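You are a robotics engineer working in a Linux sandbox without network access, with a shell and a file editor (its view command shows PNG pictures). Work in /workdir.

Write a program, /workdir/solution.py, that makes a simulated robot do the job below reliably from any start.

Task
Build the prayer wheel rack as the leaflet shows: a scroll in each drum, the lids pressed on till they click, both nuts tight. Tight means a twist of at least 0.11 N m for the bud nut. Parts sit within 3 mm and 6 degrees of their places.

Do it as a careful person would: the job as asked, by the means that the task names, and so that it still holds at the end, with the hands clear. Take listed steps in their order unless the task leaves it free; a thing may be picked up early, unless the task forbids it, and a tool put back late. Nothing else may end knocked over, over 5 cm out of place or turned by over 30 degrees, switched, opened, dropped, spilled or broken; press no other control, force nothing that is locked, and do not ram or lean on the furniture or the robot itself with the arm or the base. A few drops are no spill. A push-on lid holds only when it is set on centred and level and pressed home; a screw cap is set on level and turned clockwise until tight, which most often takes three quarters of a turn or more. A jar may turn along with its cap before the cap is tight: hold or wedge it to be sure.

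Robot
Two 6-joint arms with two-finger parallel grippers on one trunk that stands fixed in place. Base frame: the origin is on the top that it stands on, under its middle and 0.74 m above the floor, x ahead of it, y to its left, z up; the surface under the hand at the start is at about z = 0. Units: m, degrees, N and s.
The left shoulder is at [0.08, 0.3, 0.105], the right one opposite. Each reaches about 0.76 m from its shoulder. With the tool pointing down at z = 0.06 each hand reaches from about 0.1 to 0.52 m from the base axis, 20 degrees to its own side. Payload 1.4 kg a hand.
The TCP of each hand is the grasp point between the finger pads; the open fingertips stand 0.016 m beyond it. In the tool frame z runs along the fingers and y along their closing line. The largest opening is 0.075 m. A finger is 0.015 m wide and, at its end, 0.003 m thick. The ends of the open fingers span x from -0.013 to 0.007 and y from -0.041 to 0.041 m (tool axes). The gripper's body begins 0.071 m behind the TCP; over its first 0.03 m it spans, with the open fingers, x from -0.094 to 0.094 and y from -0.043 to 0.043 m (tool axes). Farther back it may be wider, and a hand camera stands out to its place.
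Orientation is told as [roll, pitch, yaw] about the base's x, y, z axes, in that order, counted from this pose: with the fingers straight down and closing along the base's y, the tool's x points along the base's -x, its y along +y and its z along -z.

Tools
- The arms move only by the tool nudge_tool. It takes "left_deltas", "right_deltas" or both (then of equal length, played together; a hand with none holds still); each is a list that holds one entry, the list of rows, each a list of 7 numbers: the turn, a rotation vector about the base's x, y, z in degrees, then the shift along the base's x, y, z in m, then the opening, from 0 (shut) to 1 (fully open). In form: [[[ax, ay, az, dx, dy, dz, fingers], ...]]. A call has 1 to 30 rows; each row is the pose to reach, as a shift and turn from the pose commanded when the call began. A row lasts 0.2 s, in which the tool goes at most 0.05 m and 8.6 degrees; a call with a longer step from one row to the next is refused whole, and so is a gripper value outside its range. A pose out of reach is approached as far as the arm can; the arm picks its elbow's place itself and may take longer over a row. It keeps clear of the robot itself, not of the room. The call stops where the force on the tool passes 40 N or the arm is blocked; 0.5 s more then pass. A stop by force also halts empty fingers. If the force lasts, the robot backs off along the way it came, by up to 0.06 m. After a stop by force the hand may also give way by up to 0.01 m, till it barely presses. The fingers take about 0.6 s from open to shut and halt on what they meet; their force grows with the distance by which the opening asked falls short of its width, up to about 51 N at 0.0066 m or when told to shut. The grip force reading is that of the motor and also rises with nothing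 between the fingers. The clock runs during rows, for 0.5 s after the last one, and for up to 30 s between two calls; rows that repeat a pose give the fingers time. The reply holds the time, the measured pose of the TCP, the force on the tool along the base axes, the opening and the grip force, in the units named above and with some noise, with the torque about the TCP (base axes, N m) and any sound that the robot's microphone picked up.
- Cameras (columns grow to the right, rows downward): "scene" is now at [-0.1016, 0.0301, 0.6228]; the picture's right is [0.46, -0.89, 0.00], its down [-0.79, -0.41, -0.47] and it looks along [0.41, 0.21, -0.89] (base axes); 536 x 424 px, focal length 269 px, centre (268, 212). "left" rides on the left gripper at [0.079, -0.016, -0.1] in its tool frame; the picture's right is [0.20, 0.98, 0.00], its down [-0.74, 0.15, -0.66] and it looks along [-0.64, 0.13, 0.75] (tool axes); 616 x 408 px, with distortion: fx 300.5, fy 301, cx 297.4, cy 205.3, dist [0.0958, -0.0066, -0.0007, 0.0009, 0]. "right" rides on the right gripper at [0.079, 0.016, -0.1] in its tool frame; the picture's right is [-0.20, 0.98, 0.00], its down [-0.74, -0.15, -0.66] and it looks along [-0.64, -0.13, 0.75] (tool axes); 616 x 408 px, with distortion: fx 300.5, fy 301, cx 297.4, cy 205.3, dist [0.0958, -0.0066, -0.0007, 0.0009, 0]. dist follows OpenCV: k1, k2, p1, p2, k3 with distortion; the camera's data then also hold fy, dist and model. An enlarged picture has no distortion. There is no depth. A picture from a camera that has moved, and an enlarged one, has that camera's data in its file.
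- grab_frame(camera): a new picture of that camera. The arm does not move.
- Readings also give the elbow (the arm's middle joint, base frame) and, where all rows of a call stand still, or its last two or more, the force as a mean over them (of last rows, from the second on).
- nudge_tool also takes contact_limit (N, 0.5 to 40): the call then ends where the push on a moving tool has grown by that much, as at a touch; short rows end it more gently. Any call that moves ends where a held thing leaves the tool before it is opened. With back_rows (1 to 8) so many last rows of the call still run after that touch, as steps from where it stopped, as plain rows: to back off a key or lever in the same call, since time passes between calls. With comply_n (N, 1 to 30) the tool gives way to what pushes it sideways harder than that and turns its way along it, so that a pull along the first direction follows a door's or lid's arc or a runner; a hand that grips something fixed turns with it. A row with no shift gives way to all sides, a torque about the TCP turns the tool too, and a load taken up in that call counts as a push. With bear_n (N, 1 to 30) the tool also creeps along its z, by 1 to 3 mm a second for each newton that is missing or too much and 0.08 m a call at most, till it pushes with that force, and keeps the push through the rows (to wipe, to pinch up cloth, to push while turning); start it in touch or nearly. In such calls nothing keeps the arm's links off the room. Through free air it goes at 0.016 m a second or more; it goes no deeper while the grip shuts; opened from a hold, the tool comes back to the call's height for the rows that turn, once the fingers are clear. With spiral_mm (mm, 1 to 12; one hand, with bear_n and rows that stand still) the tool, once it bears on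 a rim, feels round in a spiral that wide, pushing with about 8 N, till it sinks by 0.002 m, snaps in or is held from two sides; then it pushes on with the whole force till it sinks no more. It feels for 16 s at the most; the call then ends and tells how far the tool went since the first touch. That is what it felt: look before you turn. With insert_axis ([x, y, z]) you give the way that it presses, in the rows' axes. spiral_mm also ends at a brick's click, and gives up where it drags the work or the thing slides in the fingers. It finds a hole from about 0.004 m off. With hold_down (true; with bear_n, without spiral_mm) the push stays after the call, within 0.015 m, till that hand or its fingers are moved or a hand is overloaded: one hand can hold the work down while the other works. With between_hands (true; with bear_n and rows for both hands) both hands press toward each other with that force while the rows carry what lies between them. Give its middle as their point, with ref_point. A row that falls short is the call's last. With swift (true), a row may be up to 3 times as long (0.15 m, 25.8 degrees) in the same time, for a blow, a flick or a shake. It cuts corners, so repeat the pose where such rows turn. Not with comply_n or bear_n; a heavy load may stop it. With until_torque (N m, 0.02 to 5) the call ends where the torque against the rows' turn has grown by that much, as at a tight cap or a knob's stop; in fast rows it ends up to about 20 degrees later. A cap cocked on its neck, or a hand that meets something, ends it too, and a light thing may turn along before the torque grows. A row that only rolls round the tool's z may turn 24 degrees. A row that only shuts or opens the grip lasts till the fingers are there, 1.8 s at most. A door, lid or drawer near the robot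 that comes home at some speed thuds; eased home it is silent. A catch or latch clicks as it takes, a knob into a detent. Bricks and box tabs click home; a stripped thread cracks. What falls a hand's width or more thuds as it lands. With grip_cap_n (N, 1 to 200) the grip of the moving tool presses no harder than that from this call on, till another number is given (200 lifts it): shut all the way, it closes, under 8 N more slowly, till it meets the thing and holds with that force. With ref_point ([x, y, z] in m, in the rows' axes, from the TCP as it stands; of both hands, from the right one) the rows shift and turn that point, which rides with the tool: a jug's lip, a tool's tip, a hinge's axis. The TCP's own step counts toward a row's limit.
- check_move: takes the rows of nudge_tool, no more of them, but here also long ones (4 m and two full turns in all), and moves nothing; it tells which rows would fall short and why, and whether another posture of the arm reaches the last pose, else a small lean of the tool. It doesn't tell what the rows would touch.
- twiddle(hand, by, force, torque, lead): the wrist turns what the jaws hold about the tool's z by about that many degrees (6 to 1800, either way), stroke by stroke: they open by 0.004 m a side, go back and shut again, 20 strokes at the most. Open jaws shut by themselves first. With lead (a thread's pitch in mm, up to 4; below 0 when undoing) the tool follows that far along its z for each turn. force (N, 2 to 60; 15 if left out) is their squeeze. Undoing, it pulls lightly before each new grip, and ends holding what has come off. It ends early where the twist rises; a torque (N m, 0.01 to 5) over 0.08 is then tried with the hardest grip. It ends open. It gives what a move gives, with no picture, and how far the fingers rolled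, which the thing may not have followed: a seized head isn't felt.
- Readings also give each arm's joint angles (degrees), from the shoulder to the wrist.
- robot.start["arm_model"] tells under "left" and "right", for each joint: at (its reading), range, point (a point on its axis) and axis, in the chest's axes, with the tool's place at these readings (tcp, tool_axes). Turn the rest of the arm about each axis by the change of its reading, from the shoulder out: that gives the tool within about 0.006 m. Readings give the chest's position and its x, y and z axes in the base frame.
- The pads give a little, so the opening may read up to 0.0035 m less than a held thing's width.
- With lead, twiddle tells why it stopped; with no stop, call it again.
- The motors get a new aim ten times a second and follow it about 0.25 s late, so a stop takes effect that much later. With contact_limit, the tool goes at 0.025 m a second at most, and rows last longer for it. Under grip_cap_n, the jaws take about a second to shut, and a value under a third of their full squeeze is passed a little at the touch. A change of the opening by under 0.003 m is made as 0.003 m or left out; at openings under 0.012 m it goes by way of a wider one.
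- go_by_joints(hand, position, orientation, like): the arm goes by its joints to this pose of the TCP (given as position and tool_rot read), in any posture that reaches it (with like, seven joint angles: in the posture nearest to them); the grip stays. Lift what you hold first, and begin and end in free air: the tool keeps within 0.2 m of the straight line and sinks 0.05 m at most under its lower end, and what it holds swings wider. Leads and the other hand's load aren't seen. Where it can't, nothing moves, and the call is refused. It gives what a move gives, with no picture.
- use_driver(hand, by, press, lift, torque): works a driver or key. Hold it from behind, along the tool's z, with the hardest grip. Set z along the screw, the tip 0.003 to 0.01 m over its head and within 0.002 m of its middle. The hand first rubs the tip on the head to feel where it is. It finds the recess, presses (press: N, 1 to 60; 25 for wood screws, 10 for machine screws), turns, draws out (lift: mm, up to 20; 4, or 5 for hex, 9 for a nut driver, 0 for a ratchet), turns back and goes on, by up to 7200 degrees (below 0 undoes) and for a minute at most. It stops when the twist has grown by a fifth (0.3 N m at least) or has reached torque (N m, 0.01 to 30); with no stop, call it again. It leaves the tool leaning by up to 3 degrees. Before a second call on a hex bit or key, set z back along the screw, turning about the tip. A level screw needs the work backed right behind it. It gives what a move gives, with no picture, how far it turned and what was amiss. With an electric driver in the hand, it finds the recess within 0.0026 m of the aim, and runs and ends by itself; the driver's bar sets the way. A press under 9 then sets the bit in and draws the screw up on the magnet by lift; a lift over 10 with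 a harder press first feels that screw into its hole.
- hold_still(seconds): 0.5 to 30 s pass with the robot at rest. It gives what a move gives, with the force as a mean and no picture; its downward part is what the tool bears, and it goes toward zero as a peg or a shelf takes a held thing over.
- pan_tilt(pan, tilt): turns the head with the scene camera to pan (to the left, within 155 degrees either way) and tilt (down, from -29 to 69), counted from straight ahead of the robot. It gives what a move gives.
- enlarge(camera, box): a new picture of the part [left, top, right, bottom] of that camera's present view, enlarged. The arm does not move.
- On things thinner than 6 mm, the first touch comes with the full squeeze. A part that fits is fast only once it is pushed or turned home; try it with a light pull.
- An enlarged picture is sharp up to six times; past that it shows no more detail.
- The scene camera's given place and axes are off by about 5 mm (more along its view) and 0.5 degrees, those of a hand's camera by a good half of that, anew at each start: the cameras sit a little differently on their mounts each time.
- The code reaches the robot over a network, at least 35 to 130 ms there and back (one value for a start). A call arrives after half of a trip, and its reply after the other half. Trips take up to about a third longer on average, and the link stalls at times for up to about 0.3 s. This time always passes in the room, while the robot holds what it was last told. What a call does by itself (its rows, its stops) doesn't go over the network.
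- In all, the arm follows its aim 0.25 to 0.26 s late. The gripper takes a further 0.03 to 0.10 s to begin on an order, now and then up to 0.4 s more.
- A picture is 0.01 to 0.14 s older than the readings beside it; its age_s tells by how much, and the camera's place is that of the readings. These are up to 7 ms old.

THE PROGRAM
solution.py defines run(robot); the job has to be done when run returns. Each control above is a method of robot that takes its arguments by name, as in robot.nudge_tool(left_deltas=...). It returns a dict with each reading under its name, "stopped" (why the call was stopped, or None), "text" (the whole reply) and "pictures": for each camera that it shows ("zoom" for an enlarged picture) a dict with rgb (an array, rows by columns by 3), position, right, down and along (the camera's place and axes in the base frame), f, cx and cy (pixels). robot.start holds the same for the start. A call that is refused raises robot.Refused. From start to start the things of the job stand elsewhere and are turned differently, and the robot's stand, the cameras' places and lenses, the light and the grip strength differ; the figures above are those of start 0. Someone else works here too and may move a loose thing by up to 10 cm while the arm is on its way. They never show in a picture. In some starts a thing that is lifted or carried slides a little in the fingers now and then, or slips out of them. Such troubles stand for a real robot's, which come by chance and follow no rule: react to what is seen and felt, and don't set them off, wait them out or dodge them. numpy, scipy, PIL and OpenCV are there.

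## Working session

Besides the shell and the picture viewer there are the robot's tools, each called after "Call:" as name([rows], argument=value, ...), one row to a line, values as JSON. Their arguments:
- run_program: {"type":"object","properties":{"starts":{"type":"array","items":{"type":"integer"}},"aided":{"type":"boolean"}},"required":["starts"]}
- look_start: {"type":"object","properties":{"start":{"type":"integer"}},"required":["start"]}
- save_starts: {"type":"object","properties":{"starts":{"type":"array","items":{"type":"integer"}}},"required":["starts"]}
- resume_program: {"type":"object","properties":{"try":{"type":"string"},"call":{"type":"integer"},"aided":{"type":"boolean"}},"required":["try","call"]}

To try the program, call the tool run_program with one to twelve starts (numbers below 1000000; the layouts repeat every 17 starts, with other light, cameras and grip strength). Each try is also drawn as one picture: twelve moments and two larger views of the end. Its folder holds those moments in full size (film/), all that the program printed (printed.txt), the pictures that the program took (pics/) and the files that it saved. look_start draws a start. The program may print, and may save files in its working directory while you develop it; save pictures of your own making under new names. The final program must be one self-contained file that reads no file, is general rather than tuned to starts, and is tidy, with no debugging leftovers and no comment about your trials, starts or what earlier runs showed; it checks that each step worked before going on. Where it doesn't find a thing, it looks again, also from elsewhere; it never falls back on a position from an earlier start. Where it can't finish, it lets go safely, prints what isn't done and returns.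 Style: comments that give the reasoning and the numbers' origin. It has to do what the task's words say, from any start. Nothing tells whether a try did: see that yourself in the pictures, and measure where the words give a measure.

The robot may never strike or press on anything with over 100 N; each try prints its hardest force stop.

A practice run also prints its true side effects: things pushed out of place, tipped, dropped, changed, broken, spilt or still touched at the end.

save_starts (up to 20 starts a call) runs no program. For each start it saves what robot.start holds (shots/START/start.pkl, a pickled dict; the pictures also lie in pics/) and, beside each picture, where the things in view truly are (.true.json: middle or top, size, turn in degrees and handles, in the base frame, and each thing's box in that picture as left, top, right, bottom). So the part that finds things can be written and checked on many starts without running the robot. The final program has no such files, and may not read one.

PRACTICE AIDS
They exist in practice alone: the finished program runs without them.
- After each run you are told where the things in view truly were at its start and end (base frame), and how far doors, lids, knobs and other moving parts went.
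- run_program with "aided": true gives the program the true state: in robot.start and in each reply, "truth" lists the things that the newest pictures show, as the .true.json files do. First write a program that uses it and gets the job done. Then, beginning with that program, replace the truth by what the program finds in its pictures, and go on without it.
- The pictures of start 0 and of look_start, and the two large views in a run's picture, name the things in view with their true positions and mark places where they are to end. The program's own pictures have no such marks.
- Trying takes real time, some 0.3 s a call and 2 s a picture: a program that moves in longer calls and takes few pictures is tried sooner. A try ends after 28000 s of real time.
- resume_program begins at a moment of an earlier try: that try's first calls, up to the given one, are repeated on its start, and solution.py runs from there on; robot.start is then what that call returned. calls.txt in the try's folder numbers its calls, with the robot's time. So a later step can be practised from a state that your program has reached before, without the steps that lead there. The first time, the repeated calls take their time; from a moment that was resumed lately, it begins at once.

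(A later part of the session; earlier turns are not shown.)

```bash
cd /workdir; cat src/c_models.py src/d_arm.py
```

```text
# ---------------------------------------------------------------------------------------------
# The things of the job and the robot's body, in mm. The sizes were measured by fitting these very
# shapes to close pictures. A model's origin is the middle of its underside.
# ---------------------------------------------------------------------------------------------

SPINDLES, STUDS = (-76, 0, 76), (-128, 128)
BASE_TOP, SPINDLE_TOP, STUD_TOP = 26, 118, 131
NUT_ENTERS = 3.8  # how far a nut goes over its stud before the thread has to be turned
PRESSES = (8, 14, 20, 26, 31, 36)  # N; a lid takes 5 to 25, and the joints' friction some more
TURNS = 9  # at most; at a pitch of 1 mm the rest of the way takes about six
TIGHT = 0.19  # N m: the 0.11 that is asked for, and more than twice the readings' noise on top

SHAPES = {
    "stand": [Box((0, 0, 13.85), (290, 83.8, 24.3), bevel=2)]
    + [Box((x, 0, 66.25), (22.3, 22.3, 80.5), bevel=2) for x in STUDS]
    + [Turned([(2.7, 106.5), (2.7, 128.8), (1.6, 130.3)], "steel", x) for x in STUDS]
    + [Turned([(2.55, 26), (2.55, 114.8), (0.8, 117.7)], "steel", x, pitch=3) for x in SPINDLES],
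    "bush": [Turned([(10, 0), (10, 9)], "gold", pitch=1.2), Ring(4, 9)],
    "drum": [Turned([(26.85, 40.5), (26.85, 45.9), (25.75, 48.4)], "copper", bore=23.5),
             Turned([(25.35, 0), (26.85, 2.2), (26.85, 8)], "copper", bore=23.5),
             Turned([(25.75, 8), (25.75, 40.5)], "copper", bore=23.5), Ring(23.55, 48.4), Ring(3.5, 0, facing=-1)],
    "scroll": [Turned([(18.3, 0), (19.35, 1), (19.35, 36.1), (18, 37.4)], "gold"), Ring(3.45, 35.5)],
    "lid": [Turned([(26.95, 5.5), (26.95, 8.9), (9, 13.4)], "gold"), Turned([(22.1, 0), (23.3, 5.5)], "gold"),
            Turned([(9, 9), (9, 25), (7.65, 26)], "plain", pitch=1.5), Ring(3, 26)],
    "rail": [Box((0, 0, 7.5), (290.3, 30.2, 15))] + [Ring(3.3, 15, x) for x in SPINDLES]
    + [Ring(3.7, 15, x) for x in STUDS],
    "nut": [Turned([(10.4, 0), (12.95, 3.2), (12.9, 11.8), (5.4, 21.8), (0.65, 27.3)], "gold", pitch=1.5),
            Ring(10.4, 0, facing=-1), Ring(3, 0, facing=-1)],
}


class Kind:
    """How one kind of part is held and where it goes. Lengths are given in mm, forces in N."""

    def __init__(self, name, places, seat, height, width, low, pad, grip, weight):
        self.name, self.places, self.grip, self.weight = name, places, grip, weight
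        self.seat, self.height = seat * MM, height * MM  # its underside on the stand; its height
        self.width, self.low = width * MM, low * MM  # width where it is held; fingertips' height
        self.pad = np.array([pad[0], 0, pad[1]]) * MM  # the point of the pads that meets its axis
        self.tip = (STUD_TOP if name in ("rail", "nut") else SPINDLE_TOP) * MM
        self.rest = self.tip - NUT_ENTERS * MM if name == "nut" else self.seat  # where it is let go


# In the leaflet's order. Drum and scroll are held high, so that they hang plumb and the scroll can
# be let well into its drum; a lid is held by its knob. The weights are from how far the arm sags.
KINDS = {kind.name: kind for kind in (
    Kind("bush", SPINDLES, 26, 9, 20, 2.5, (-1, 11), 20, 0.2),
    Kind("drum", SPINDLES, 35, 48, 52, 27, (-5, 5), 30, 1.2),
    Kind("scroll", SPINDLES, 38.2, 37, 38, 24, (-2, 10), 12, 0.45),
    Kind("lid", SPINDLES, 77, 26, 18, 15.5, (-1, 11), 30, 0.45),
    Kind("rail", (0,), 106.4, 15, 30, 3, (-2, 10), 45, 1.0),
    Kind("nut", STUDS, 121.4, 27, 25.5, 3, (-1, 11), 40, 0.7))}


def tipped(name, waist, width, rights, rests):
    """A kind of part once it has fallen over. It is then held across its waist (a height on its axis).
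    Tilted by less than rights it falls back upright; otherwise it comes to one of its other rests."""
    kind = copy.copy(KINDS[name])
    kind.waist, kind.width, kind.rights, kind.rests = waist * MM, width * MM, rights, rests
    return kind


# The rests are the tilts of the profile's faces. A part tips where its middle passes over the edge
# of its underside; rights keeps some 5 degrees short of that.
TIPPED = {kind.name: kind for kind in (
    tipped("bush", 4.5, 20, 60, (90,)), tipped("drum", 24, 52, 43, (90, 180)), tipped("scroll", 18.7, 38, 40, (90,)),
    tipped("lid", 7.2, 54, 62, (138, 180)), tipped("nut", 7.5, 25.5, 40, (51.5, 90, 128)))}


def lying(name, tilt):
    """The pose of a part whose top is tilted toward x, with its middle over the origin, touching z = 0."""
    if not tilt:
        return np.eye(4)
    T = turn(1, tilt) @ shift(z=-KINDS[name].height / 2)
    corners = [(side * r, 0, z) for s in SHAPES[name] if isinstance(s, Turned) for r, z in zip(s.r, s.z) for side in (-1, 1)]
    return shift(z=-apply(T, corners)[:, 2].min()) @ T


def assembly(done):
    """The stand's shapes with those of the finished parts, given as (name, place). The rail serves
    as a landmark too; the others only hide things, for the drums' bright bands mislead a fit."""
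    shapes = list(SHAPES["stand"])
    for name, place in done:
        if ({"bush": "drum", "scroll": "lid"}.get(name), place) not in done:  # else it is covered
            for shape in map(copy.copy, SHAPES[name]):
                shape.centre = shape.centre + (place * MM, 0, KINDS[name].seat)
                shape.colour = shape.colour if name == "rail" else None
                shapes.append(shape)
    return shapes


OPEN = 0.075
FINGER = [(15.5, -5.4, 5.5, 0, 2.8), (2.5, -17.5, 5.6, 0, 5.0), (-11.6, -30.1, 5.6, 0.85, 7.55),
          (-40.5, -56.7, 5.5, 2.7, 19.8), (-62, -85, 5.5, 3.5, 29)]


def finger_shapes(width):
    wedges = [Wedge(FINGER[i:i + 2], width, side, "black" if i < 3 else None)
              for side in (-1, 1) for i in range(4)]
    return wedges + [Box((-38, 0, -80), (106, 70 + width / MM, 40), None)]


def chain(start, end, radius, count):
    """Balls (x, y, z, radius) along a line."""
    return np.c_[np.linspace(start, end, count), np.full(count, radius)]


def hand_balls(hand, width):
    """The hand as balls in tool axes. Their radii include a margin that grows away from the tips."""
    balls, table = [], np.array(FINGER)[::-1]
    for z in (15.5, 9, 2.5, -4, -11.6, -19, -26, -33, -40.5, -51, -62):
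        back, front, _, thick = (np.interp(z, table[:, 0], table[:, k]) for k in range(1, 5))
        for side in (-1, 1):
            y = side * (width / 2 / MM + thick / 2)
            inset = min(thick / 2, (front - back) / 4)
            balls.append(chain((back + inset, y, z), (front - inset, y, z), thick / 2 + 0.5,
                               2 + int((front - back) / max(thick, 9))))
    balls += [chain((x, -36, -84), (x, 36, -84), 17, 5) for x in (-84, -64, -44, -24, -4)]
    balls += [chain((-44, 0, -120), (-44, 0, -165), 38, 3), chain((15, 0, -125), (65, 0, -115), 12, 4),
              [(89, -16 * SIDE[hand], -111, 25)]]  # motor, the camera's stalk, the camera
    return np.vstack(balls) * MM


def part_balls(name):
    if name == "rail":
        return np.vstack([chain((-138, y, 7.5), (138, y, 7.5), 8.5, 15) for y in (-7, 7)]) * MM
    kind = KINDS[name]
    r = 0.027 if name == "lid" else kind.width / 2
    return np.array([(r * np.cos(a), r * np.sin(a), z, MM) for a in np.radians(range(0, 360, 45))
                     for z in (0, kind.height)] + [(0, 0, 0, MM)])


# The robot's own body, as large as it is taken to be by check_move, to whose answers these numbers
# were fitted: the arms' feet and columns, and the head's post, which leans back from the origin.
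FEET = [Box((60, y, 0), (62, 203, 114), bevel=15) for y in (-300, 300)]
FIXED_BALLS = np.vstack([(60, y, z, r) for y in (-300, 300) for z, r in ((45, 34), (99, 56))]
                        + [chain((16, 0, 50), (-150, 0, 440), 22, 17), chain((-16, 0, 0), (-16, 0, 27), 58, 2)]) * MM


def link_balls(hand, q):
    """Balls for the upper arm (the first six), forearm and wrist; q may be an array of postures."""
    shoulder, elbow, pitch, yaw, tool = links(hand, q)
    pieces = [(shoulder, chain((-8, 0, 40), (-8, 0, 264), 41, 6)), (elbow, chain((-55, 0, 14), (-40, 0, 75), 48, 2)),
              (elbow, chain((-32, 0, 120), (0, 0, 252), 45, 4)), (yaw, chain((0, 0, 0), (0, 0, 0), 45, 1))]
    return np.concatenate([carried(T, balls * MM) for T, balls in pieces], -2)


def carried(T, balls):
    points = apply(T, balls[:, :3])
    return np.concatenate([points, np.broadcast_to(balls[:, 3:], points.shape[:-1] + (1,))], -1)


# ---------------------------------------------------------------------------------------------
# What is known only roughly: joint zeros, camera mounts and the things' poses share one Kalman
# filter, so that every picture improves both the things' places and the arm that took it.
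# ---------------------------------------------------------------------------------------------

class Setback(Exception):
    """A step didn't work out; the job looks again and tries anew."""


class Belief:
    def __init__(self):
        self.x, self.P = np.zeros(0), np.zeros((0, 0))

    def add(self, cov):
        slot = len(self.x) + np.arange(len(cov))
        self.x, self.P = np.pad(self.x, (0, len(cov))), np.pad(self.P, (0, len(cov)))
        self.loosen(slot, cov)
        return slot

    def loosen(self, slot, cov, keep=1.0):
        """Keep that share of what is known about these numbers, and add new doubt."""
        keep = keep * np.ones(len(slot))
        self.x[slot] *= keep
        self.P[slot] *= keep[:, None]
        self.P[:, slot] *= keep
        self.P[np.ix_(slot, slot)] += cov

    def predict(self, pose, slots):
        """For a function that gives a pose: its value, its slope and its covariance."""
        T, J, tiny = pose(), np.zeros((6, len(self.x))), 1e-5
        for i in np.unique(slots):
            self.x[i] += tiny
            J[:, i] = gap(T, pose()) / tiny
            self.x[i] -= tiny
        return T, J, J @ self.P @ J.T + spread(0.03, 0.1)

    def learn(self, pose, J, before, T, after):
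        """Take in that this pose, expected with covariance before, is T with covariance after."""
        gain = self.P @ J.T @ inv(before)
        for _ in range(3):  # repeated, since the first errors are too large for one linear step
            self.x += gain @ gap(pose(), T)
        self.P -= gain @ (before - after) @ gain.T
        self.P = (self.P + self.P.T) / 2

    def impose(self, pose, slots, T, cov):
        """Take in that a pose is T, to within the covariance cov."""
        prior, J, before = self.predict(pose, slots)
        after = inv(inv(before) + inv(cov))
        self.learn(pose, J, before, prior @ step(after @ inv(cov) @ gap(prior, T)), after)


def on_table(mm, degrees=0.1):
    """Covariance of something that stands flat, its place and heading known that well."""
    return spread((0.1, 0.1, degrees), (mm, mm, 0.15))


class Thing:
    """A rigid thing whose pose is given in that of its carrier: the table, the stand or an arm."""

    def __init__(self, belief, name, pose, cov, tilt=0):
        self.belief, self.name, self.shapes = belief, name, SHAPES[name]
        self.size, self.slot = 0.16 if name in ("stand", "rail") else 0.045, belief.add(0 * cov)
        self.put(None, pose, cov, tilt)
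        self.place, self.doubtful = None, False  # where on the stand it sits; if it may have fallen over
        # Highlights lead a fit astray alike in every picture: in tilt (rad) and in distance (as a
        # share of it), and most of all on the small, faceted nut.
        shine = {"nut": 1, "stand": 0.005, "rail": 0.005}.get(name, 0.17)
        self.bias = belief.add(np.diag([0.05, 0.05, 0.022]) ** 2 * shine ** 2)

    def put(self, carrier, local, cov, tilt=0):
        """Give it a new pose. For a part that lies on the table at a tilt, that is the spot under it."""
        self.carrier, self.anchor, self.tilt = carrier, local, tilt
        self.kind, self.rest = (TIPPED if tilt else KINDS).get(self.name), lying(self.name, 0 if carrier else tilt)
        self.belief.loosen(self.slot, cov, keep=0)

    def local(self):
        return self.anchor @ step(self.belief.x[self.slot]) @ self.rest

    def middle(self):
        return apply(self.pose(), (self.kind.height / 2 if self.kind else 0.05) * UP)

    def pose(self):
        return self.carrier.pose() @ self.local() if self.carrier else self.local()

    def seen(self, camera):
        """Its pose before a camera as a fit would find it."""
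        middle, (roll, pitch, far) = shift(z=self.kind.height / 2 if self.kind else 0), self.belief.x[self.bias]
        T = inv(camera) @ self.pose() @ middle @ step([roll, pitch, 0, 0, 0, 0])
        return shift(*far * T[:3, 3]) @ T @ inv(middle)

    def slots(self):
        return np.r_[self.slot, self.carrier.slots()] if self.carrier else self.slot


# Friction lets each joint trail its command by LAG degrees, and by LOADED more for each metre of
# lever that the arm's weight has on it (both measured by reversing). The joints' stiffness, in
# N m per radian, comes from the force readings with the fingers on the table.
LAG, LOADED = np.array([0.4, 0.2, 0.2, 0.85, 0.8, 0.85]), np.array([0, 3.6, 3.6, 2.2, 1.5, 0])
STIFFNESS = np.array([80, 80, 80, 10, 10, 10])
# What an arm's readings leave out, as standard deviations (from pictures of a known thing in many
# postures). Fixed: the joints' zeros (degrees), their sag (degrees per metre of lever) and a shift
# of the tool (m). Changing as the arm moves: the joints' play (degrees) and a further drift (m).
ZERO, SAG, OFFSET = np.array([1.5, 2.5, 3, 4, 3, 3]), np.full(4, 4.0), np.full(3, 0.03)
PLAY, DRIFT = np.array([0.22, 0.12, 0.12, 0.2, 0.25, 0.3]), np.full(3, 0.002)


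class Arm:
    """One arm. Postures q are motor readings; poses are where the tool is believed to be truly."""

    def __init__(self, rig, hand):
        self.rig, self.belief, self.hand = rig, rig.belief, hand
        # The fingertips are read to some millimetres in front of the arm, whatever the joints' errors.
        front = inverse(hand, shift(0.35, 0.3 * SIDE[hand], 0.1) @ DOWN)
        cov = np.diag(np.r_[ZERO, SAG, OFFSET, PLAY, DRIFT] ** 2)
        H = jacobian(hand, front)[3:] @ np.radians(self.effects(front))
        self.unknown = cov - cov @ H.T @ inv(H @ cov @ H.T + np.eye(3) * 0.007 ** 2) @ H @ cov
        self.slot = self.belief.add(self.unknown)
        self.mount = self.belief.add(spread(0.35, (2.5, 2.5, 4)))
        self.q, self.load, self.opening, self.lag = None, None, 1.0, np.zeros((2, 6))
        self.aim, self.shunned = None, []  # the pose it is working at, and those at which that failed
        self.take(rig.robot.start)
        self.command, self.told, self.adrift = self.q.copy(), self.reading, False
        self.lens = inv(self.reading) @ View(rig.robot.start["pictures"][hand]).told

    def take(self, reply):
        """Take over the readings of a reply."""
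        j, side = reply[self.hand + "_joint angles"], SIDE[self.hand]
        q = np.array([-side * j[0], j[1], j[3], j[4], side * (j[5] - 90), side * j[6]])
        self.reading = shift(*reply[self.hand + "_position"])
        self.reading[:3, :3] = Rotation.from_euler(
            "xyz", reply[self.hand + "_tool_rot"], degrees=True).as_matrix() @ DOWN[:3, :3]
        if self.q is not None and np.abs(q - self.q).max() > 0.15:
            moved = np.abs(q - self.q)
            keep = np.exp(-np.r_[moved / 10, np.full(3, (norm(moved) / 50) ** 1.5)])
            fresh = np.r_[PLAY, DRIFT] ** 2 * (1 - keep ** 2) + np.r_[np.minimum(moved, 0.6 * PLAY), 0, 0, 0] ** 2
            self.belief.loosen(self.slot[-9:], np.diag(fresh), keep)
        self.q, self.angles, self.here, self.width = q, list(j), self.effects(q), reply[self.hand + "_gripper_width"]
        self.force, self.torque = np.array(reply[self.hand + "_ft_force"]), np.array(reply[self.hand + "_torque"])

    def levers(self, q):
        """For each joint, the lever that the weight of the arm beyond it has on it."""
        points = [T[..., :3, 3] for T in links(self.hand, q)]
        axes = jacobian(self.hand, q)[..., :3, :]
        levers = [(np.cross(UP, np.mean(points[i + 1:], 0) - points[i]) * axes[..., i + 1]).sum(-1) for i in range(4)]
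        return np.stack([0 * levers[0], *levers, 0 * levers[0]], -1)

    def leads(self, q):
        """By how much a command has to lead each joint to turn it down (first row) or up."""
        levers = self.levers(q)
        half = LAG + LOADED * np.abs(levers)
        carrying = self.bearing(q, np.zeros(3), -self.load.kind.weight) if self.load else 0
        return np.array([-half, half]) - 0.2 * LOADED * levers + carrying + self.lag

    def effects(self, q):
        """How many degrees each joint truly differs from its reading, per unit of each unknown."""
        J = jacobian(self.hand, q)
        Jt, sags = np.swapaxes(J, -1, -2), self.levers(q)[..., None, 1:5]
        shifts = np.degrees(np.linalg.solve(Jt @ J + np.eye(6) * 0.03 ** 2, Jt[..., 3:]))
        own = np.broadcast_to(np.eye(6), J.shape)
        return np.concatenate([own, own[..., 1:5] * sags, shifts, own, shifts], -1)

    def true(self, q):
        return q + self.effects(q) @ self.belief.x[self.slot]

    def pose(self):
        return forward(self.hand, self.q + self.here @ self.belief.x[self.slot])

    def slots(self):
        return self.slot

    def balls(self, Q=None, every=1):
        """Arm and hand as they stand, or in an array of postures; the hand's balls may be thinned out."""
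        true = self.true(self.q if Q is None else Q)
        hand = hand_balls(self.hand, self.width)[::-every] + [0, 0, 0, 0.002 * (every - 1)]
        return np.concatenate([link_balls(self.hand, true), carried(forward(self.hand, true), hand)], -2)

    def posture(self, T):
        """The readings at which the tool truly is at T (or at each of an array of poses)."""
        wanted = inverse(self.hand, T)
        fine = np.isfinite(wanted).all(-1)
        q = wanted[fine]
        for _ in range(5 if len(q) else 0):
            q = q + wanted[fine] - self.true(q)
        wanted[fine] = q
        return wanted

    def rows(self, commands):
        poses = forward(self.hand, commands)
        turns = Rotation.from_matrix(poses[:, :3, :3] @ self.told[:3, :3].T).as_rotvec(degrees=True)
        for before, vector in zip(turns, turns[1:]):  # past half a turn it has to grow on, not flip
            vector[:] = min(vector, vector - 360 * unit(vector), key=lambda v: norm(v - before))
        return [np.c_[turns, poses[:, :3, 3] - self.told[:3, 3], np.full(len(poses), self.opening)].tolist()]

    def spaced(self, postures, stride=0.047, degrees=8.2, start=None):
        """The postures, with as many between them as keep each row within these steps."""
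        out = [self.command if start is None else start]
        for q in postures:
            for count in itertools.count(1):
                way = np.linspace(out[-1], q, count + 1)
                T = forward(self.hand, way)
                turned = Rotation.from_matrix(T[1:, :3, :3] @ T[:-1, :3, :3].transpose(0, 2, 1)).magnitude()
                if norm(np.diff(T[:, :3, 3], axis=0), axis=1).max() <= stride and turned.max() <= np.radians(degrees):
                    break
            out += list(way[1:])
        return np.array(out[1:])

    def reachable(self, commands):
        """How many of these commands the robot would carry out before it has to keep clear of itself."""
        reply = self.rig.call("check_move", **{self.hand + "_deltas": self.rows(commands)})
        short = re.search(r"fall short: row (\d+)", reply["text"])
        if short: log("SHORT", self.hand, len(commands), commands[int(short[1]) - 1], reply["text"][:200])  #DEV
        return int(short[1]) - 1 if short else len(commands)

    def nudge(self, commands, **options):
        reply = self.rig.call("nudge_tool", **{self.hand + "_deltas": self.rows(commands)}, **options)
        self.command, self.told = commands[-1], forward(self.hand, commands[-1])
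        if reply["stopped"]:
            self.lose_track()
            raise Setback(f"the {self.hand} arm stopped: {reply['stopped']}")

    def send(self, commands, **options):
        """Give joint commands as rows, as far as the robot can follow them; tells if it could. A row
        that fell short would leave it unknown from which pose the next ones count."""
        commands = self.spaced(np.clip(commands, LIMITS[0] + 0.3, LIMITS[1] - 0.3))
        most = 30 if norm(np.array(self.rows(commands))[0, :, :3], axis=1).max() < 170 else 20
        for part in np.array_split(commands, (len(commands) + most - 1) // most):
            count = self.reachable(part)
            if count:
                self.nudge(part[:count], **options)
            if count < len(part):
                return False
        return True

    def lose_track(self):
        """Rows count from the last command, and a call that ends early leaves that near the tool."""
        self.command, self.told, self.adrift = self.q.copy(), self.reading, True

    def regain_track(self):
        """A move by joints goes to an absolute pose, so that the command is known again. Close to
        the robot's own body it is refused, and has to wait for the next time."""
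        if self.adrift:
            command, T = self.q.copy(), forward(self.hand, self.q)
            angles = Rotation.from_matrix((T @ DOWN)[:3, :3]).as_euler("xyz", degrees=True)
            with contextlib.suppress(Setback):
                self.rig.call("go_by_joints", hand=self.hand, position=T[:3, 3].tolist(),
                              orientation=angles.tolist(), like=self.angles)
                self.command, self.told, self.adrift = command, T, False
                log("regained", self.hand, self.command - self.q)  #DEV

    def follow(self, path, learn=0.35, **options):
        """Pass through postures. Each joint's command leads by its friction lag, so that it arrives.
        In free air the lags are corrected by the share learn of what is left, and a path that can't
        be followed is a Setback. With learn = 0 the arm may meet something, and goes as far as it can."""
        within = np.logical_and.accumulate(room_in_joints(np.array(path)) > 0)
        if learn and not within.all():
            raise Setback("a pose is out of reach")
        path = np.vstack([self.q, np.array(path)[within]])
        lead, commands, way, true = self.command - self.q, [self.command], np.zeros(6), self.true(path)
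        for i in range(1, len(path)):
            ahead = true[i:] - true[i - 1]
            far = np.abs(ahead) > 0.12  # a joint with less to go is better left where it sticks
            first = np.sign(ahead[far.argmax(0), range(6)]) * far.any(0)
            way = np.where(first != 0, first, way)
            lead = np.where(way == 0, lead, np.where(way > 0, *self.leads(path[i])[::-1]))
            commands.append(path[i] + lead - np.where(way != 0, 0, true[i] - true[0]))
        whole = self.send(commands[1:] + commands[-1:], **options)
        left = path[-1] - self.q
        log("follow", self.hand, "miss", -left, "mm", (forward(self.hand, self.q) - forward(self.hand, path[-1]))[:3, 3] / MM, "way", way, "" if whole and within.all() else "CUT")  #DEV
        if learn:
            error = gap(forward(self.hand, self.q), forward(self.hand, path[-1]))
            if not whole or norm(error[:3]) > np.radians(4) or norm(error[3:]) > 0.02:
                raise Setback(f"the {self.hand} arm fell short")
            for j in np.flatnonzero((true[-1] - true[max(len(true) - 3, 0)]) * way > 0.45):
                side = int(way[j] > 0)
                self.lag[side, j] = np.clip(self.lag[side, j] + learn * np.clip(left[j], -1, 1), -0.8, 0.8)

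    def line(self, goal, stride=0.012, learn=0.35):
        """Take the tool straight to a pose, by that far a row."""
        start = self.pose()
        d = gap(start, goal)
        count = int(max(norm(d[3:]) / stride, norm(d[:3]) / (3 * stride))) + 1
        self.follow(self.posture(np.array([start @ step(d * t) for t in np.linspace(0, 1, count + 1)[1:]])), learn)

    def swing(self, postures):
        """Go through postures by the joints, easing off at the end so as not to overshoot."""
        path = self.spaced(postures, 0.04, 7.5, self.q)
        last = np.vstack([self.q, path])[-2]
        self.follow(np.vstack([path[:-1], last + 0.6 * (path[-1] - last), path[-1]]))

    def settle(self, goal):
        """Arrive at a pose to about 0.5 mm. Small steps are lost in the friction, so the tool backs
        off upward and comes in with every joint turning, each the way it goes on as the tool sinks."""
        q, above = self.posture(np.array([goal, shift(z=5 * MM) @ goal]))
        side = np.where(np.abs(above - q) > 0.05, np.sign(above - q), np.where(self.command > self.q, -1, 1))
        back = side * np.maximum(np.abs(above - q), 0.6)
        self.follow([q + back, q + back, q + back / 2, q], learn=0.6)

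    def bearing(self, q, point, force):
        """What has to be added to a command for a point of the tool to bear down with that force."""
        lever = forward(self.hand, self.true(q))[..., :3, :3] @ point
        wrench = -force * np.concatenate([np.cross(lever, UP), UP + 0 * lever], -1)
        return np.degrees((wrench[..., None] * jacobian(self.hand, self.true(q))).sum(-2) / STIFFNESS)

    def set_fingers(self, width, force=None):
        """Open to a width, or with a width of 0 grip with that force."""
        self.opening = min(width / OPEN, 1.0)
        self.nudge(self.command[None], **({"grip_cap_n": force} if force else {}))
```

```bash
cd /workdir; cat src/e_world.py
```

```text
# ---------------------------------------------------------------------------------------------
# Looking: finding the things, keeping track of them, and mapping what else stands on the table
# ---------------------------------------------------------------------------------------------

CELL = 0.01
GRID = np.stack([*np.meshgrid(np.arange(-0.35, 0.95, CELL), np.arange(-1.1, 1.1, CELL), indexing="ij"),
                 np.zeros((130, 220))], -1)
ROUND = ("bush", "nut", "scroll", "lid", "drum")
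EITHER_WAY_UP = ("bush", "scroll")
FOUND = 0.42  # the share of its outline by which a thing counts as seen; 0.6 to 0.9 is usual
# How far a thing may have moved since it was last seen; the smaller doubts are tried first.
ON_TABLE = (on_table(0.3), on_table(4, 1.5), on_table(40, 10))
IN_HAND = (spread((0.15, 0.3, 0.1), 0.15), spread((1.5, 6, 1), (4, 1, 4)), spread((3, 20, 2), (10, 1.5, 10)))


def from_bases(P):
    """Distance on the table to the nearer arm's base."""
    return np.hypot(P[..., 0] - 0.06, np.abs(P[..., 1]) - 0.3)


def disc(radius):
    return cv2.getStructuringElement(cv2.MORPH_ELLIPSE, (2 * int(radius) + 1,) * 2)


def silhouette(view, shapes, T):
    mask = np.zeros(view.size[::-1], np.uint8)
    for shape in shapes:
        points = apply(T, shape.outline(inv(T)[:3, 3])[0])
        points = points[points[:, 2] > 0.02]
        if len(points) > 2:
            uv = np.clip(view.project(points), -3000, 3000)
            cv2.fillConvexPoly(mask, cv2.convexHull(np.round(uv).astype(np.int32)), 1)
    return mask


class Rig:
    """The robot with what is known about it and about the table."""

    def __init__(self, robot):
        self.robot, self.belief = robot, Belief()
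        self.arms = [Arm(self, hand) for hand in SIDE]
        self.head_mount = self.belief.add(spread(0.5, (5, 5, 8)))
        self.pan, self.clicked, self.chance = None, False, np.random.default_rng(0)
        self.stand, self.things, self.done = None, [], []
        self.lost = {}  # by name, where a part was last known to be before it fell or went missing
        self.bare, self.covered, self.searched = np.zeros((3,) + GRID.shape[:2], bool)
        self.map_clutter()

    def call(self, name, **arguments):
        try:
            reply = getattr(self.robot, name)(**arguments)
        except self.robot.Refused as refusal:
            raise Setback(f"{name} was refused: {refusal}") from refusal
        count_call(name, reply)  #DEV
        self.clicked |= bool(re.search("snap|click", str(reply.get("heard"))))
        for arm in self.arms if "left_position" in reply else ():
            arm.take(reply)
        return reply

    def other(self, arm):
        return self.arms[arm is self.arms[0]]

    def loose(self, name=None):
        return [t for t in self.things if t.kind and not t.carrier and name in (None, t.name)]

    def seated(self, name):
        return [t for t in self.things if t.name == name and t.carrier is self.stand]

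    def missing(self, name):
        return len(self.open_places(name)) > sum(t.name == name for t in self.things)

    def open_places(self, name):
        return [place for place in KINDS[name].places if (name, place) not in self.done]

    def lose(self, part):
        """Strike a part off the list. If it fell, it may also have knocked a neighbour over."""
        log("lost", part.name, part.middle())  #DEV
        self.things.remove(part)
        self.lost[part.name] = part.middle()
        for other in self.loose():
            other.doubtful |= norm((other.middle() - part.middle())[:2]) < 0.08

    def finish(self, part):
        """From now on a part counts as a piece of the stand."""
        self.things.remove(part)
        self.done.append((part.name, part.place))
        self.stand.shapes, self.clicked = assembly(self.done), False
        for arm in self.arms:
            arm.aim, arm.shunned = None, []

    def picture(self, arm=None, box=None):
        """A view from that arm's camera (or the scene camera). It holds until the robot moves."""
        name = arm.hand if arm else "scene"
        view = View(self.call("enlarge", camera=name, box=box)["pictures"]["zoom"] if box else
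                    self.call("grab_frame", camera=name)["pictures"][name])
        view.arm, x = arm, lambda: self.belief.x
        if arm:
            view.slots = np.r_[arm.slots(), arm.mount]
            view.camera = lambda: arm.pose() @ arm.lens @ step(x()[arm.mount])
        else:
            view.slots, view.camera = self.head_mount, lambda: view.told @ step(x()[self.head_mount])
        balls = [FIXED_BALLS] + [a.balls() if a is not arm else link_balls(a.hand, a.true(a.q))[:6] for a in self.arms]
        balls = carried(inv(view.camera()), np.vstack(balls))
        balls = balls[np.argsort(-balls[:, 2])]
        for (u, v), (_, _, depth, radius) in zip(view.project(balls[:, :3]), balls):
            if depth > 1.5 * radius and abs(u) + abs(v) < 5000:
                cv2.circle(view.robot, (int(u), int(v)), int(view.f[0] * radius / depth), depth, -1)
        return view

    def closer(self, view, point, size):
        """The view enlarged to that far round a point, or the view itself where that gains little."""
        p = apply(inv(view.camera()), point)
        half = np.maximum(view.f[1] * size * norm(p) / p[2] ** 2 / view.size[1], 1 / 12) * view.size
        if p[2] < 0.05 or half[0] > 0.3 * view.size[0]:
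            return view
        middle = np.clip(view.project(p), half + 1, view.size - half - 1)
        return self.picture(view.arm, [int(v) for v in np.r_[middle - half, middle + half]])

    def screens(self, view, T, size, but=None):
        """What may hide something of that size at T before the camera."""
        to_camera, found = inv(view.camera()), []
        for thing in self.things:
            pose = to_camera @ thing.pose()
            apart = norm(unit(pose[:3, 3]) - unit(T[:3, 3]))
            if thing is not but and apart < 1.2 * (size / norm(T[:3, 3]) + thing.size / norm(pose[:3, 3])):
                found.append((pose, thing.shapes))
        if view.arm:
            found.append((to_camera @ view.arm.pose(), finger_shapes(view.arm.width)))
        return found

    def measure(self, view, shapes, pose, slots, others):
        """Fit shapes to a view near where they are expected. Returns the share of their outline
        that was found (0 for a fit that can't be right), and what there is to learn from it."""
        prior, J, cov = self.belief.predict(pose, slots)

        def merit(found):
            d = gap(prior, found[0])
            return found[2] * min(found[3] / 40, 1) - 0.002 * d @ inv(cov) @ d

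        best = fit(view, shapes, prior, prior, cov, others)
        blur = np.sqrt(np.trace(cov[3:, 3:])) * view.f[0] / norm(prior[:3, 3])  # in pixels
        for seed in range(int(np.clip(blur / 2.5, best[2] < 0.7, 4))):  # one search alone can go astray
            start = search(view, shapes, prior, 2 * cov, others, seed)
            best = max(best, fit(view, shapes, start, prior, cov, others), key=merit)
        T, after, share, count = best
        d = gap(prior, T)
        share *= min(count / 22, 1) * (d @ inv(cov) @ d < 36)
        show_fit(view, shapes, prior, T, others, cov, after, share, count, share > FOUND)  #DEV
        return share, (pose, J, cov, T, after)

    def observe(self, view, thing, *doubts):
        """Find a thing in a view, allowing in turn for its having shifted by each of the doubts.
        A wider search finds false matches more easily, so it has to do clearly better."""
        def pose():
            return thing.seen(view.camera())

        others, known = self.screens(view, pose(), thing.size, thing), self.belief.P
        best = FOUND, known, None
        for level, doubt in enumerate(doubts or (0.0,)):
            if best[0] < 0.62:
                self.belief.P = known.copy()
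                self.belief.loosen(thing.slot, doubt)
                share, lesson = self.measure(view, thing.shapes, pose, np.r_[view.slots, thing.slots(), thing.bias], others)
                if share > best[0] + (0.2 if best[2] else 0.12 * bool(level)):
                    best = share, self.belief.P, lesson
        self.belief.P = best[1]
        if best[2]:
            self.belief.learn(*best[2])
        return bool(best[2])

    def in_sight(self, view, thing):
        """Whether most of a thing's outline should show in a view."""
        T = inv(view.camera()) @ thing.pose()
        P, N, _ = outline(thing.shapes, T, self.screens(view, T, thing.size, thing))
        return T[2, 3] > 0.05 and in_pixels(view, T, P, N)[3].sum() > 0.6 * len(outline(thing.shapes, T)[0])

    def observe_fingers(self, view):
        """The fingers in their own camera's picture tell how the camera sits on the hand."""
        arm = view.arm
        share, lesson = self.measure(view, finger_shapes(arm.width), lambda: inv(view.camera()) @ arm.pose(), arm.mount, ())
        if share > 0.6:
            self.belief.learn(*lesson)

    def from_stand(self, point):
        """How far from the stand's base a point is, seen from above; below 0 over it."""
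        return SHAPES["stand"][0].distance(apply(inv(self.stand.pose()), np.r_[point[:2], BASE_TOP / 2 * MM]))

    def explained(self, view, margin=3 * MM, but_base=False):
        """The pixels taken up by the robot and by the things already known, with a margin."""
        to_camera, mask = inv(view.camera()), view.robot < FAR
        for thing in self.things + [view.arm] * bool(view.arm):
            T = to_camera @ thing.pose()
            if T[2, 3] > 0.03:
                shapes = finger_shapes(thing.width) if thing is view.arm else thing.shapes[but_base and thing is self.stand:]
                mask |= cv2.dilate(silhouette(view, shapes, T), disc(1.5 + view.f[0] * margin / T[2, 3])) > 0
        return mask

    def likeness(self, view, shapes, pose, cov, ground=("wood",)):
        """How well a model, searched for near a pose, matches: its score (0 if it doesn't) and pose."""
        camera = view.camera()
        prior = inv(camera) @ pose
        others = self.screens(view, prior, 0.16 if shapes[0].colour == "red" else 0.06)
        T, _, share, count = fit(view, shapes, search(view, shapes, prior, cov, others, count=240), prior, cov, others)
        body = silhouette(view, [s for s in shapes if s.colour != "steel"], T)
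        rim = cv2.dilate(body, disc(2 + view.f[0] * 4 * MM / T[2, 3])) > cv2.dilate(body, disc(1))
        body, rim = (body > 0) & view.fresh, rim & view.fresh
        if share < 0.45 or count < 0.55 * len(outline(shapes, T)[0]) or not body.any() or not rim.any():
            return 0, None
        material = view.maps[shapes[0].colour]
        fill, spill, wood = material[body].mean(), material[rim].mean(), sum(view.maps[k][rim].mean() for k in ground)
        log("  like", [k for k in SHAPES if SHAPES[k] is shapes], (camera @ T)[:3, 3], "share %.2f fill %.2f spill %.2f wood %.2f" % (share, fill, spill, wood))  #DEV
        # A part is filled with its material and has table round it; the leaflet's drawings have paper.
        return (share + fill - 2 * spill if fill > 0.55 and spill < 0.35 and wood > 0.3 else 0), camera @ T

    def adopt(self, view, name, spot, tilt=0):
        """Add a thing to the list that stands on the table or on the stand's base, if it is seen there."""
        level = BASE_TOP * MM * (spot[2, 3] > BASE_TOP / 2 * MM)
        flat = shift(*spot[:2, 3], level) @ turn(2, heading(spot[:3, 0]))
        thing = Thing(self.belief, name, flat, on_table(15, 10 if tilt % 180 else 0.1 if name in ROUND else 3), tilt)
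        if self.observe(view, thing):
            self.things.append(thing)
            self.stand, thing.doubtful = thing if name == "stand" else self.stand, name in self.lost
            log("found", name, thing.middle(), "tilt", tilt, "heading %.0f" % heading(flat[:3, 0]))  #DEV
            return True
        return False

    def find_lacquered(self, view, name):
        """Look for the stand or the rail: the red as seen from above is matched with a rectangle."""
        base = SHAPES[name][0]
        uv = view.project(apply(inv(view.camera()), GRID.reshape(-1, 3) + 1.5 * base.half[2] * UP))
        shown = view.inside(uv) & (sample((~self.explained(view)).astype(np.float32), uv) > 0.5)
        red = ((2 * sample(view.maps["red"], uv) - 1) * shown).reshape(GRID.shape[:2]).astype(np.float32)
        offsets, yaws, scores = np.mgrid[-20:21, -20:21].transpose(1, 2, 0) * CELL, np.arange(0, 180, 4), []
        for yaw in yaws:
            beyond = (np.abs(offsets @ turn(2, yaw)[:2, :2]) - base.half[:2]).max(-1)
            inner, band = ramp(beyond, CELL / 2, -CELL / 2), (beyond > CELL) & (beyond < 3 * CELL)
            scores.append(cv2.filter2D(red, -1, inner / inner.sum() - 0.5 * band / band.sum()))
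        scores = np.array(scores) * (from_bases(GRID) < 0.8)
        for _ in range(3):
            k, i, j = np.unravel_index(scores.argmax(), scores.shape)
            if scores[k, i, j] < 0.4:
                break
            close = self.closer(view, GRID[i, j] + 0.03 * UP, 0.2)
            close.fresh = ~self.explained(close)
            score, pose = self.likeness(close, SHAPES[name], shift(*GRID[i, j]) @ turn(2, yaws[k]),
                                        spread((0.7, 0.7, 4), (25, 15, 6)))
            if score and self.adopt(close, name, pose):
                return
            scores[:, norm(GRID - GRID[i, j], axis=-1) < 0.06] = 0

    def scan(self, view):
        """Bring the list of things in line with a view: drop what has gone, add what is new."""
        to_camera = inv(view.camera())
        for part in self.loose():
            T = to_camera @ part.pose()
            P = outline(part.shapes, T, self.screens(view, T, part.size, part))[0]
            points = apply(T, 0.6 * P + 0.2 * part.kind.height * UP)
            uv = view.project(points)
            uv = uv[view.shows(uv, points[:, 2])]
            if len(uv) > 0.7 * len(outline(part.shapes, T)[0]):
                slack = disc(view.f[0] * 6 * MM / T[2, 3])
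                if sample(cv2.dilate(view.maps[part.shapes[0].colour], slack), uv).mean() < 0.25:
                    self.lose(part)
        for name in ("stand", "rail"):
            if not any(t.name == name for t in self.things) and (self.stand or name == "stand"):
                self.find_lacquered(view, name)
        tried = []
        while True:
            brass = (view.maps["copper"] > 0.3) & ~self.explained(view)
            if any(self.missing(name) and self.from_stand(point) < 0.05 for name, point in self.lost.items()):
                brass |= (view.maps["gold"] > view.maps["red"] + 0.3) & ~self.explained(view, but_base=True)
            _, _, stats, middles = cv2.connectedComponentsWithStats(brass.astype(np.uint8))
            for area, middle in sorted(zip(stats[1:, 4], map(tuple, middles[1:])), reverse=True):
                point = view.on_level(view.camera(), np.array(middle), 0.012)
                if point is None or from_bases(point) > 0.85 or any(norm(point - p) < 0.012 for p in tried):
                    continue
                # A bush, the smallest part, shows some 300 square mm; the largest about ten times that.
                if 80 < area * (apply(to_camera, point)[2] / view.f[0] / MM) ** 2 < 12000 and area >= 3:
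                    tried.append(point)
                    if self.identify(self.closer(view, point, 0.06), point):
                        break
            else:
                return

    def matches(self, view, name, point, fallen):
        """How well a kind of round part matches on the ray to a point: upright on the table or, if it
        may have fallen, at any of its rests and on the stand's base too. Gives (score, name, spot, tilt)."""
        eye, found = view.camera()[:3, 3], []
        for tilt, level in itertools.product((0,) + TIPPED[name].rests * fallen, (0, BASE_TOP * MM)[:1 + fallen]):
            rest, turned = lying(name, tilt), bool(tilt % 180)
            height = level + apply(rest, KINDS[name].height / 2 * UP)[2]
            centre = eye + (point - eye) * (eye[2] - height) / (eye[2] - point[2])
            if fallen and (self.from_stand(centre) > 0.01 if level else self.from_stand(centre) < 0):
                continue
            cov = moved_on(spread((0.7, 0.7, 18 if turned else 0.1), (10, 10, 2)), rest)
            for yaw in range(0, 180 if name in EITHER_WAY_UP else 360, 45) if turned else (0,):
                score, pose = self.likeness(view, SHAPES[name], shift(*centre[:2], level) @ turn(2, yaw) @ rest, cov,
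                                            ("wood", "red")[:1 + fallen])
                found += [(score, name, pose @ inv(rest), tilt)] if score else []
        return found

    def identify(self, view, point):
        """Try each kind of round part at a spot of brass colour, and adopt the best that matches."""
        view.fresh, matches = ~self.explained(view, MM, bool(self.lost)), []
        for name in ROUND:
            fallen = name in self.lost and self.missing(name) and self.from_clutter(point * [1, 1, 0]) > -0.02
            matches += self.matches(view, name, point, bool(fallen))
        score, *match = max(matches, key=lambda match: match[0], default=(0,))
        return score > 1.0 and self.adopt(view, *match)

    def confirm(self, view, part):
        """See from close by which way up a part is. Tells if that is as believed; else it is listed anew."""
        def alike(spot, tilt):
            cosine = (spot @ lying(part.name, tilt))[:3, 2] @ part.pose()[:3, 2]
            return (abs(cosine) if part.name in EITHER_WAY_UP else cosine) > 0.9

        self.things.remove(part)
        view.fresh = ~self.explained(view, MM, True)
        matches = self.matches(view, part.name, part.middle(), True)
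        score, name, *pose = max(matches, key=lambda match: match[0] + 0.02 * alike(*match[2:]), default=(0, None))
        log("CONFIRM", part.name, part.tilt, [(round(m[0], 2), m[3], round(heading(m[2][:3, 0])), int(alike(*m[2:]))) for m in sorted(matches, key=lambda m: -m[0])[:6]])  #DEV
        if score and not alike(*pose) and self.adopt(view, name, *pose):
            return False
        self.things.append(part)
        part.doubtful = not score
        return True

    def note_table(self, view):
        """Note where a view shows bare table, and where something that isn't of the job covers it."""
        points = apply(inv(view.camera()), GRID)
        uv = view.project(points)
        near = cv2.dilate(self.explained(view, 8 * MM).astype(np.uint8), disc(0.03 * view.f[0]))
        shown = view.inside(uv) & (points[..., 2] > 0.05)
        wood = sample(view.maps["wood"], uv) > 0.5
        self.bare |= shown & wood
        self.searched |= shown & wood
        self.covered |= shown & ~wood & (sample(near, uv) == 0)
        self.map_clutter()

    def map_clutter(self):
        """Signed distance to the nearest patch that was never seen bare (jars, leaflet, walls)."""
        clutter = cv2.morphologyEx((self.covered & ~self.bare).astype(np.uint8), cv2.MORPH_OPEN, disc(1))
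        clutter = cv2.morphologyEx(clutter, cv2.MORPH_CLOSE, disc(2))
        outside, inside = (np.minimum(cv2.distanceTransform(m, cv2.DIST_L2, 5), 50) for m in (1 - clutter, clutter))
        self.clutter = (outside - inside) * CELL - CELL

    def from_clutter(self, P):
        """Clearance of points from the clutter. Its height isn't seen: it is taken to be a jar's at
        the edge, and to rise steeply behind that, as the leaflet does."""
        d = sample(self.clutter, (P[..., 1::-1] - GRID[0, 0, 1::-1]) / CELL)
        return np.maximum(d, P[..., 2] - np.clip(0.115 - 3 * (d + 0.03), 0.115, 0.3))

    def overview(self, pan):
        """The scene camera's view at that pan, tilted so as to take in 0.1 to 1 m from the post."""
        if pan != self.pan:
            self.call("pan_tilt", pan=pan, tilt=58)
            self.pan = pan
        return self.picture()

    def survey(self):
        for pan in (60, 0, -60)[::1 if self.pan == 60 else -1]:
            view = self.overview(pan)
            if self.stand and self.in_sight(view, self.stand):
                # Seen from several pans, the stand also shows how the camera sits on the head.
                self.observe(self.closer(view, self.stand.middle(), 0.2), self.stand, *ON_TABLE)
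            self.scan(view)
            if self.stand:
                self.note_table(view)
```

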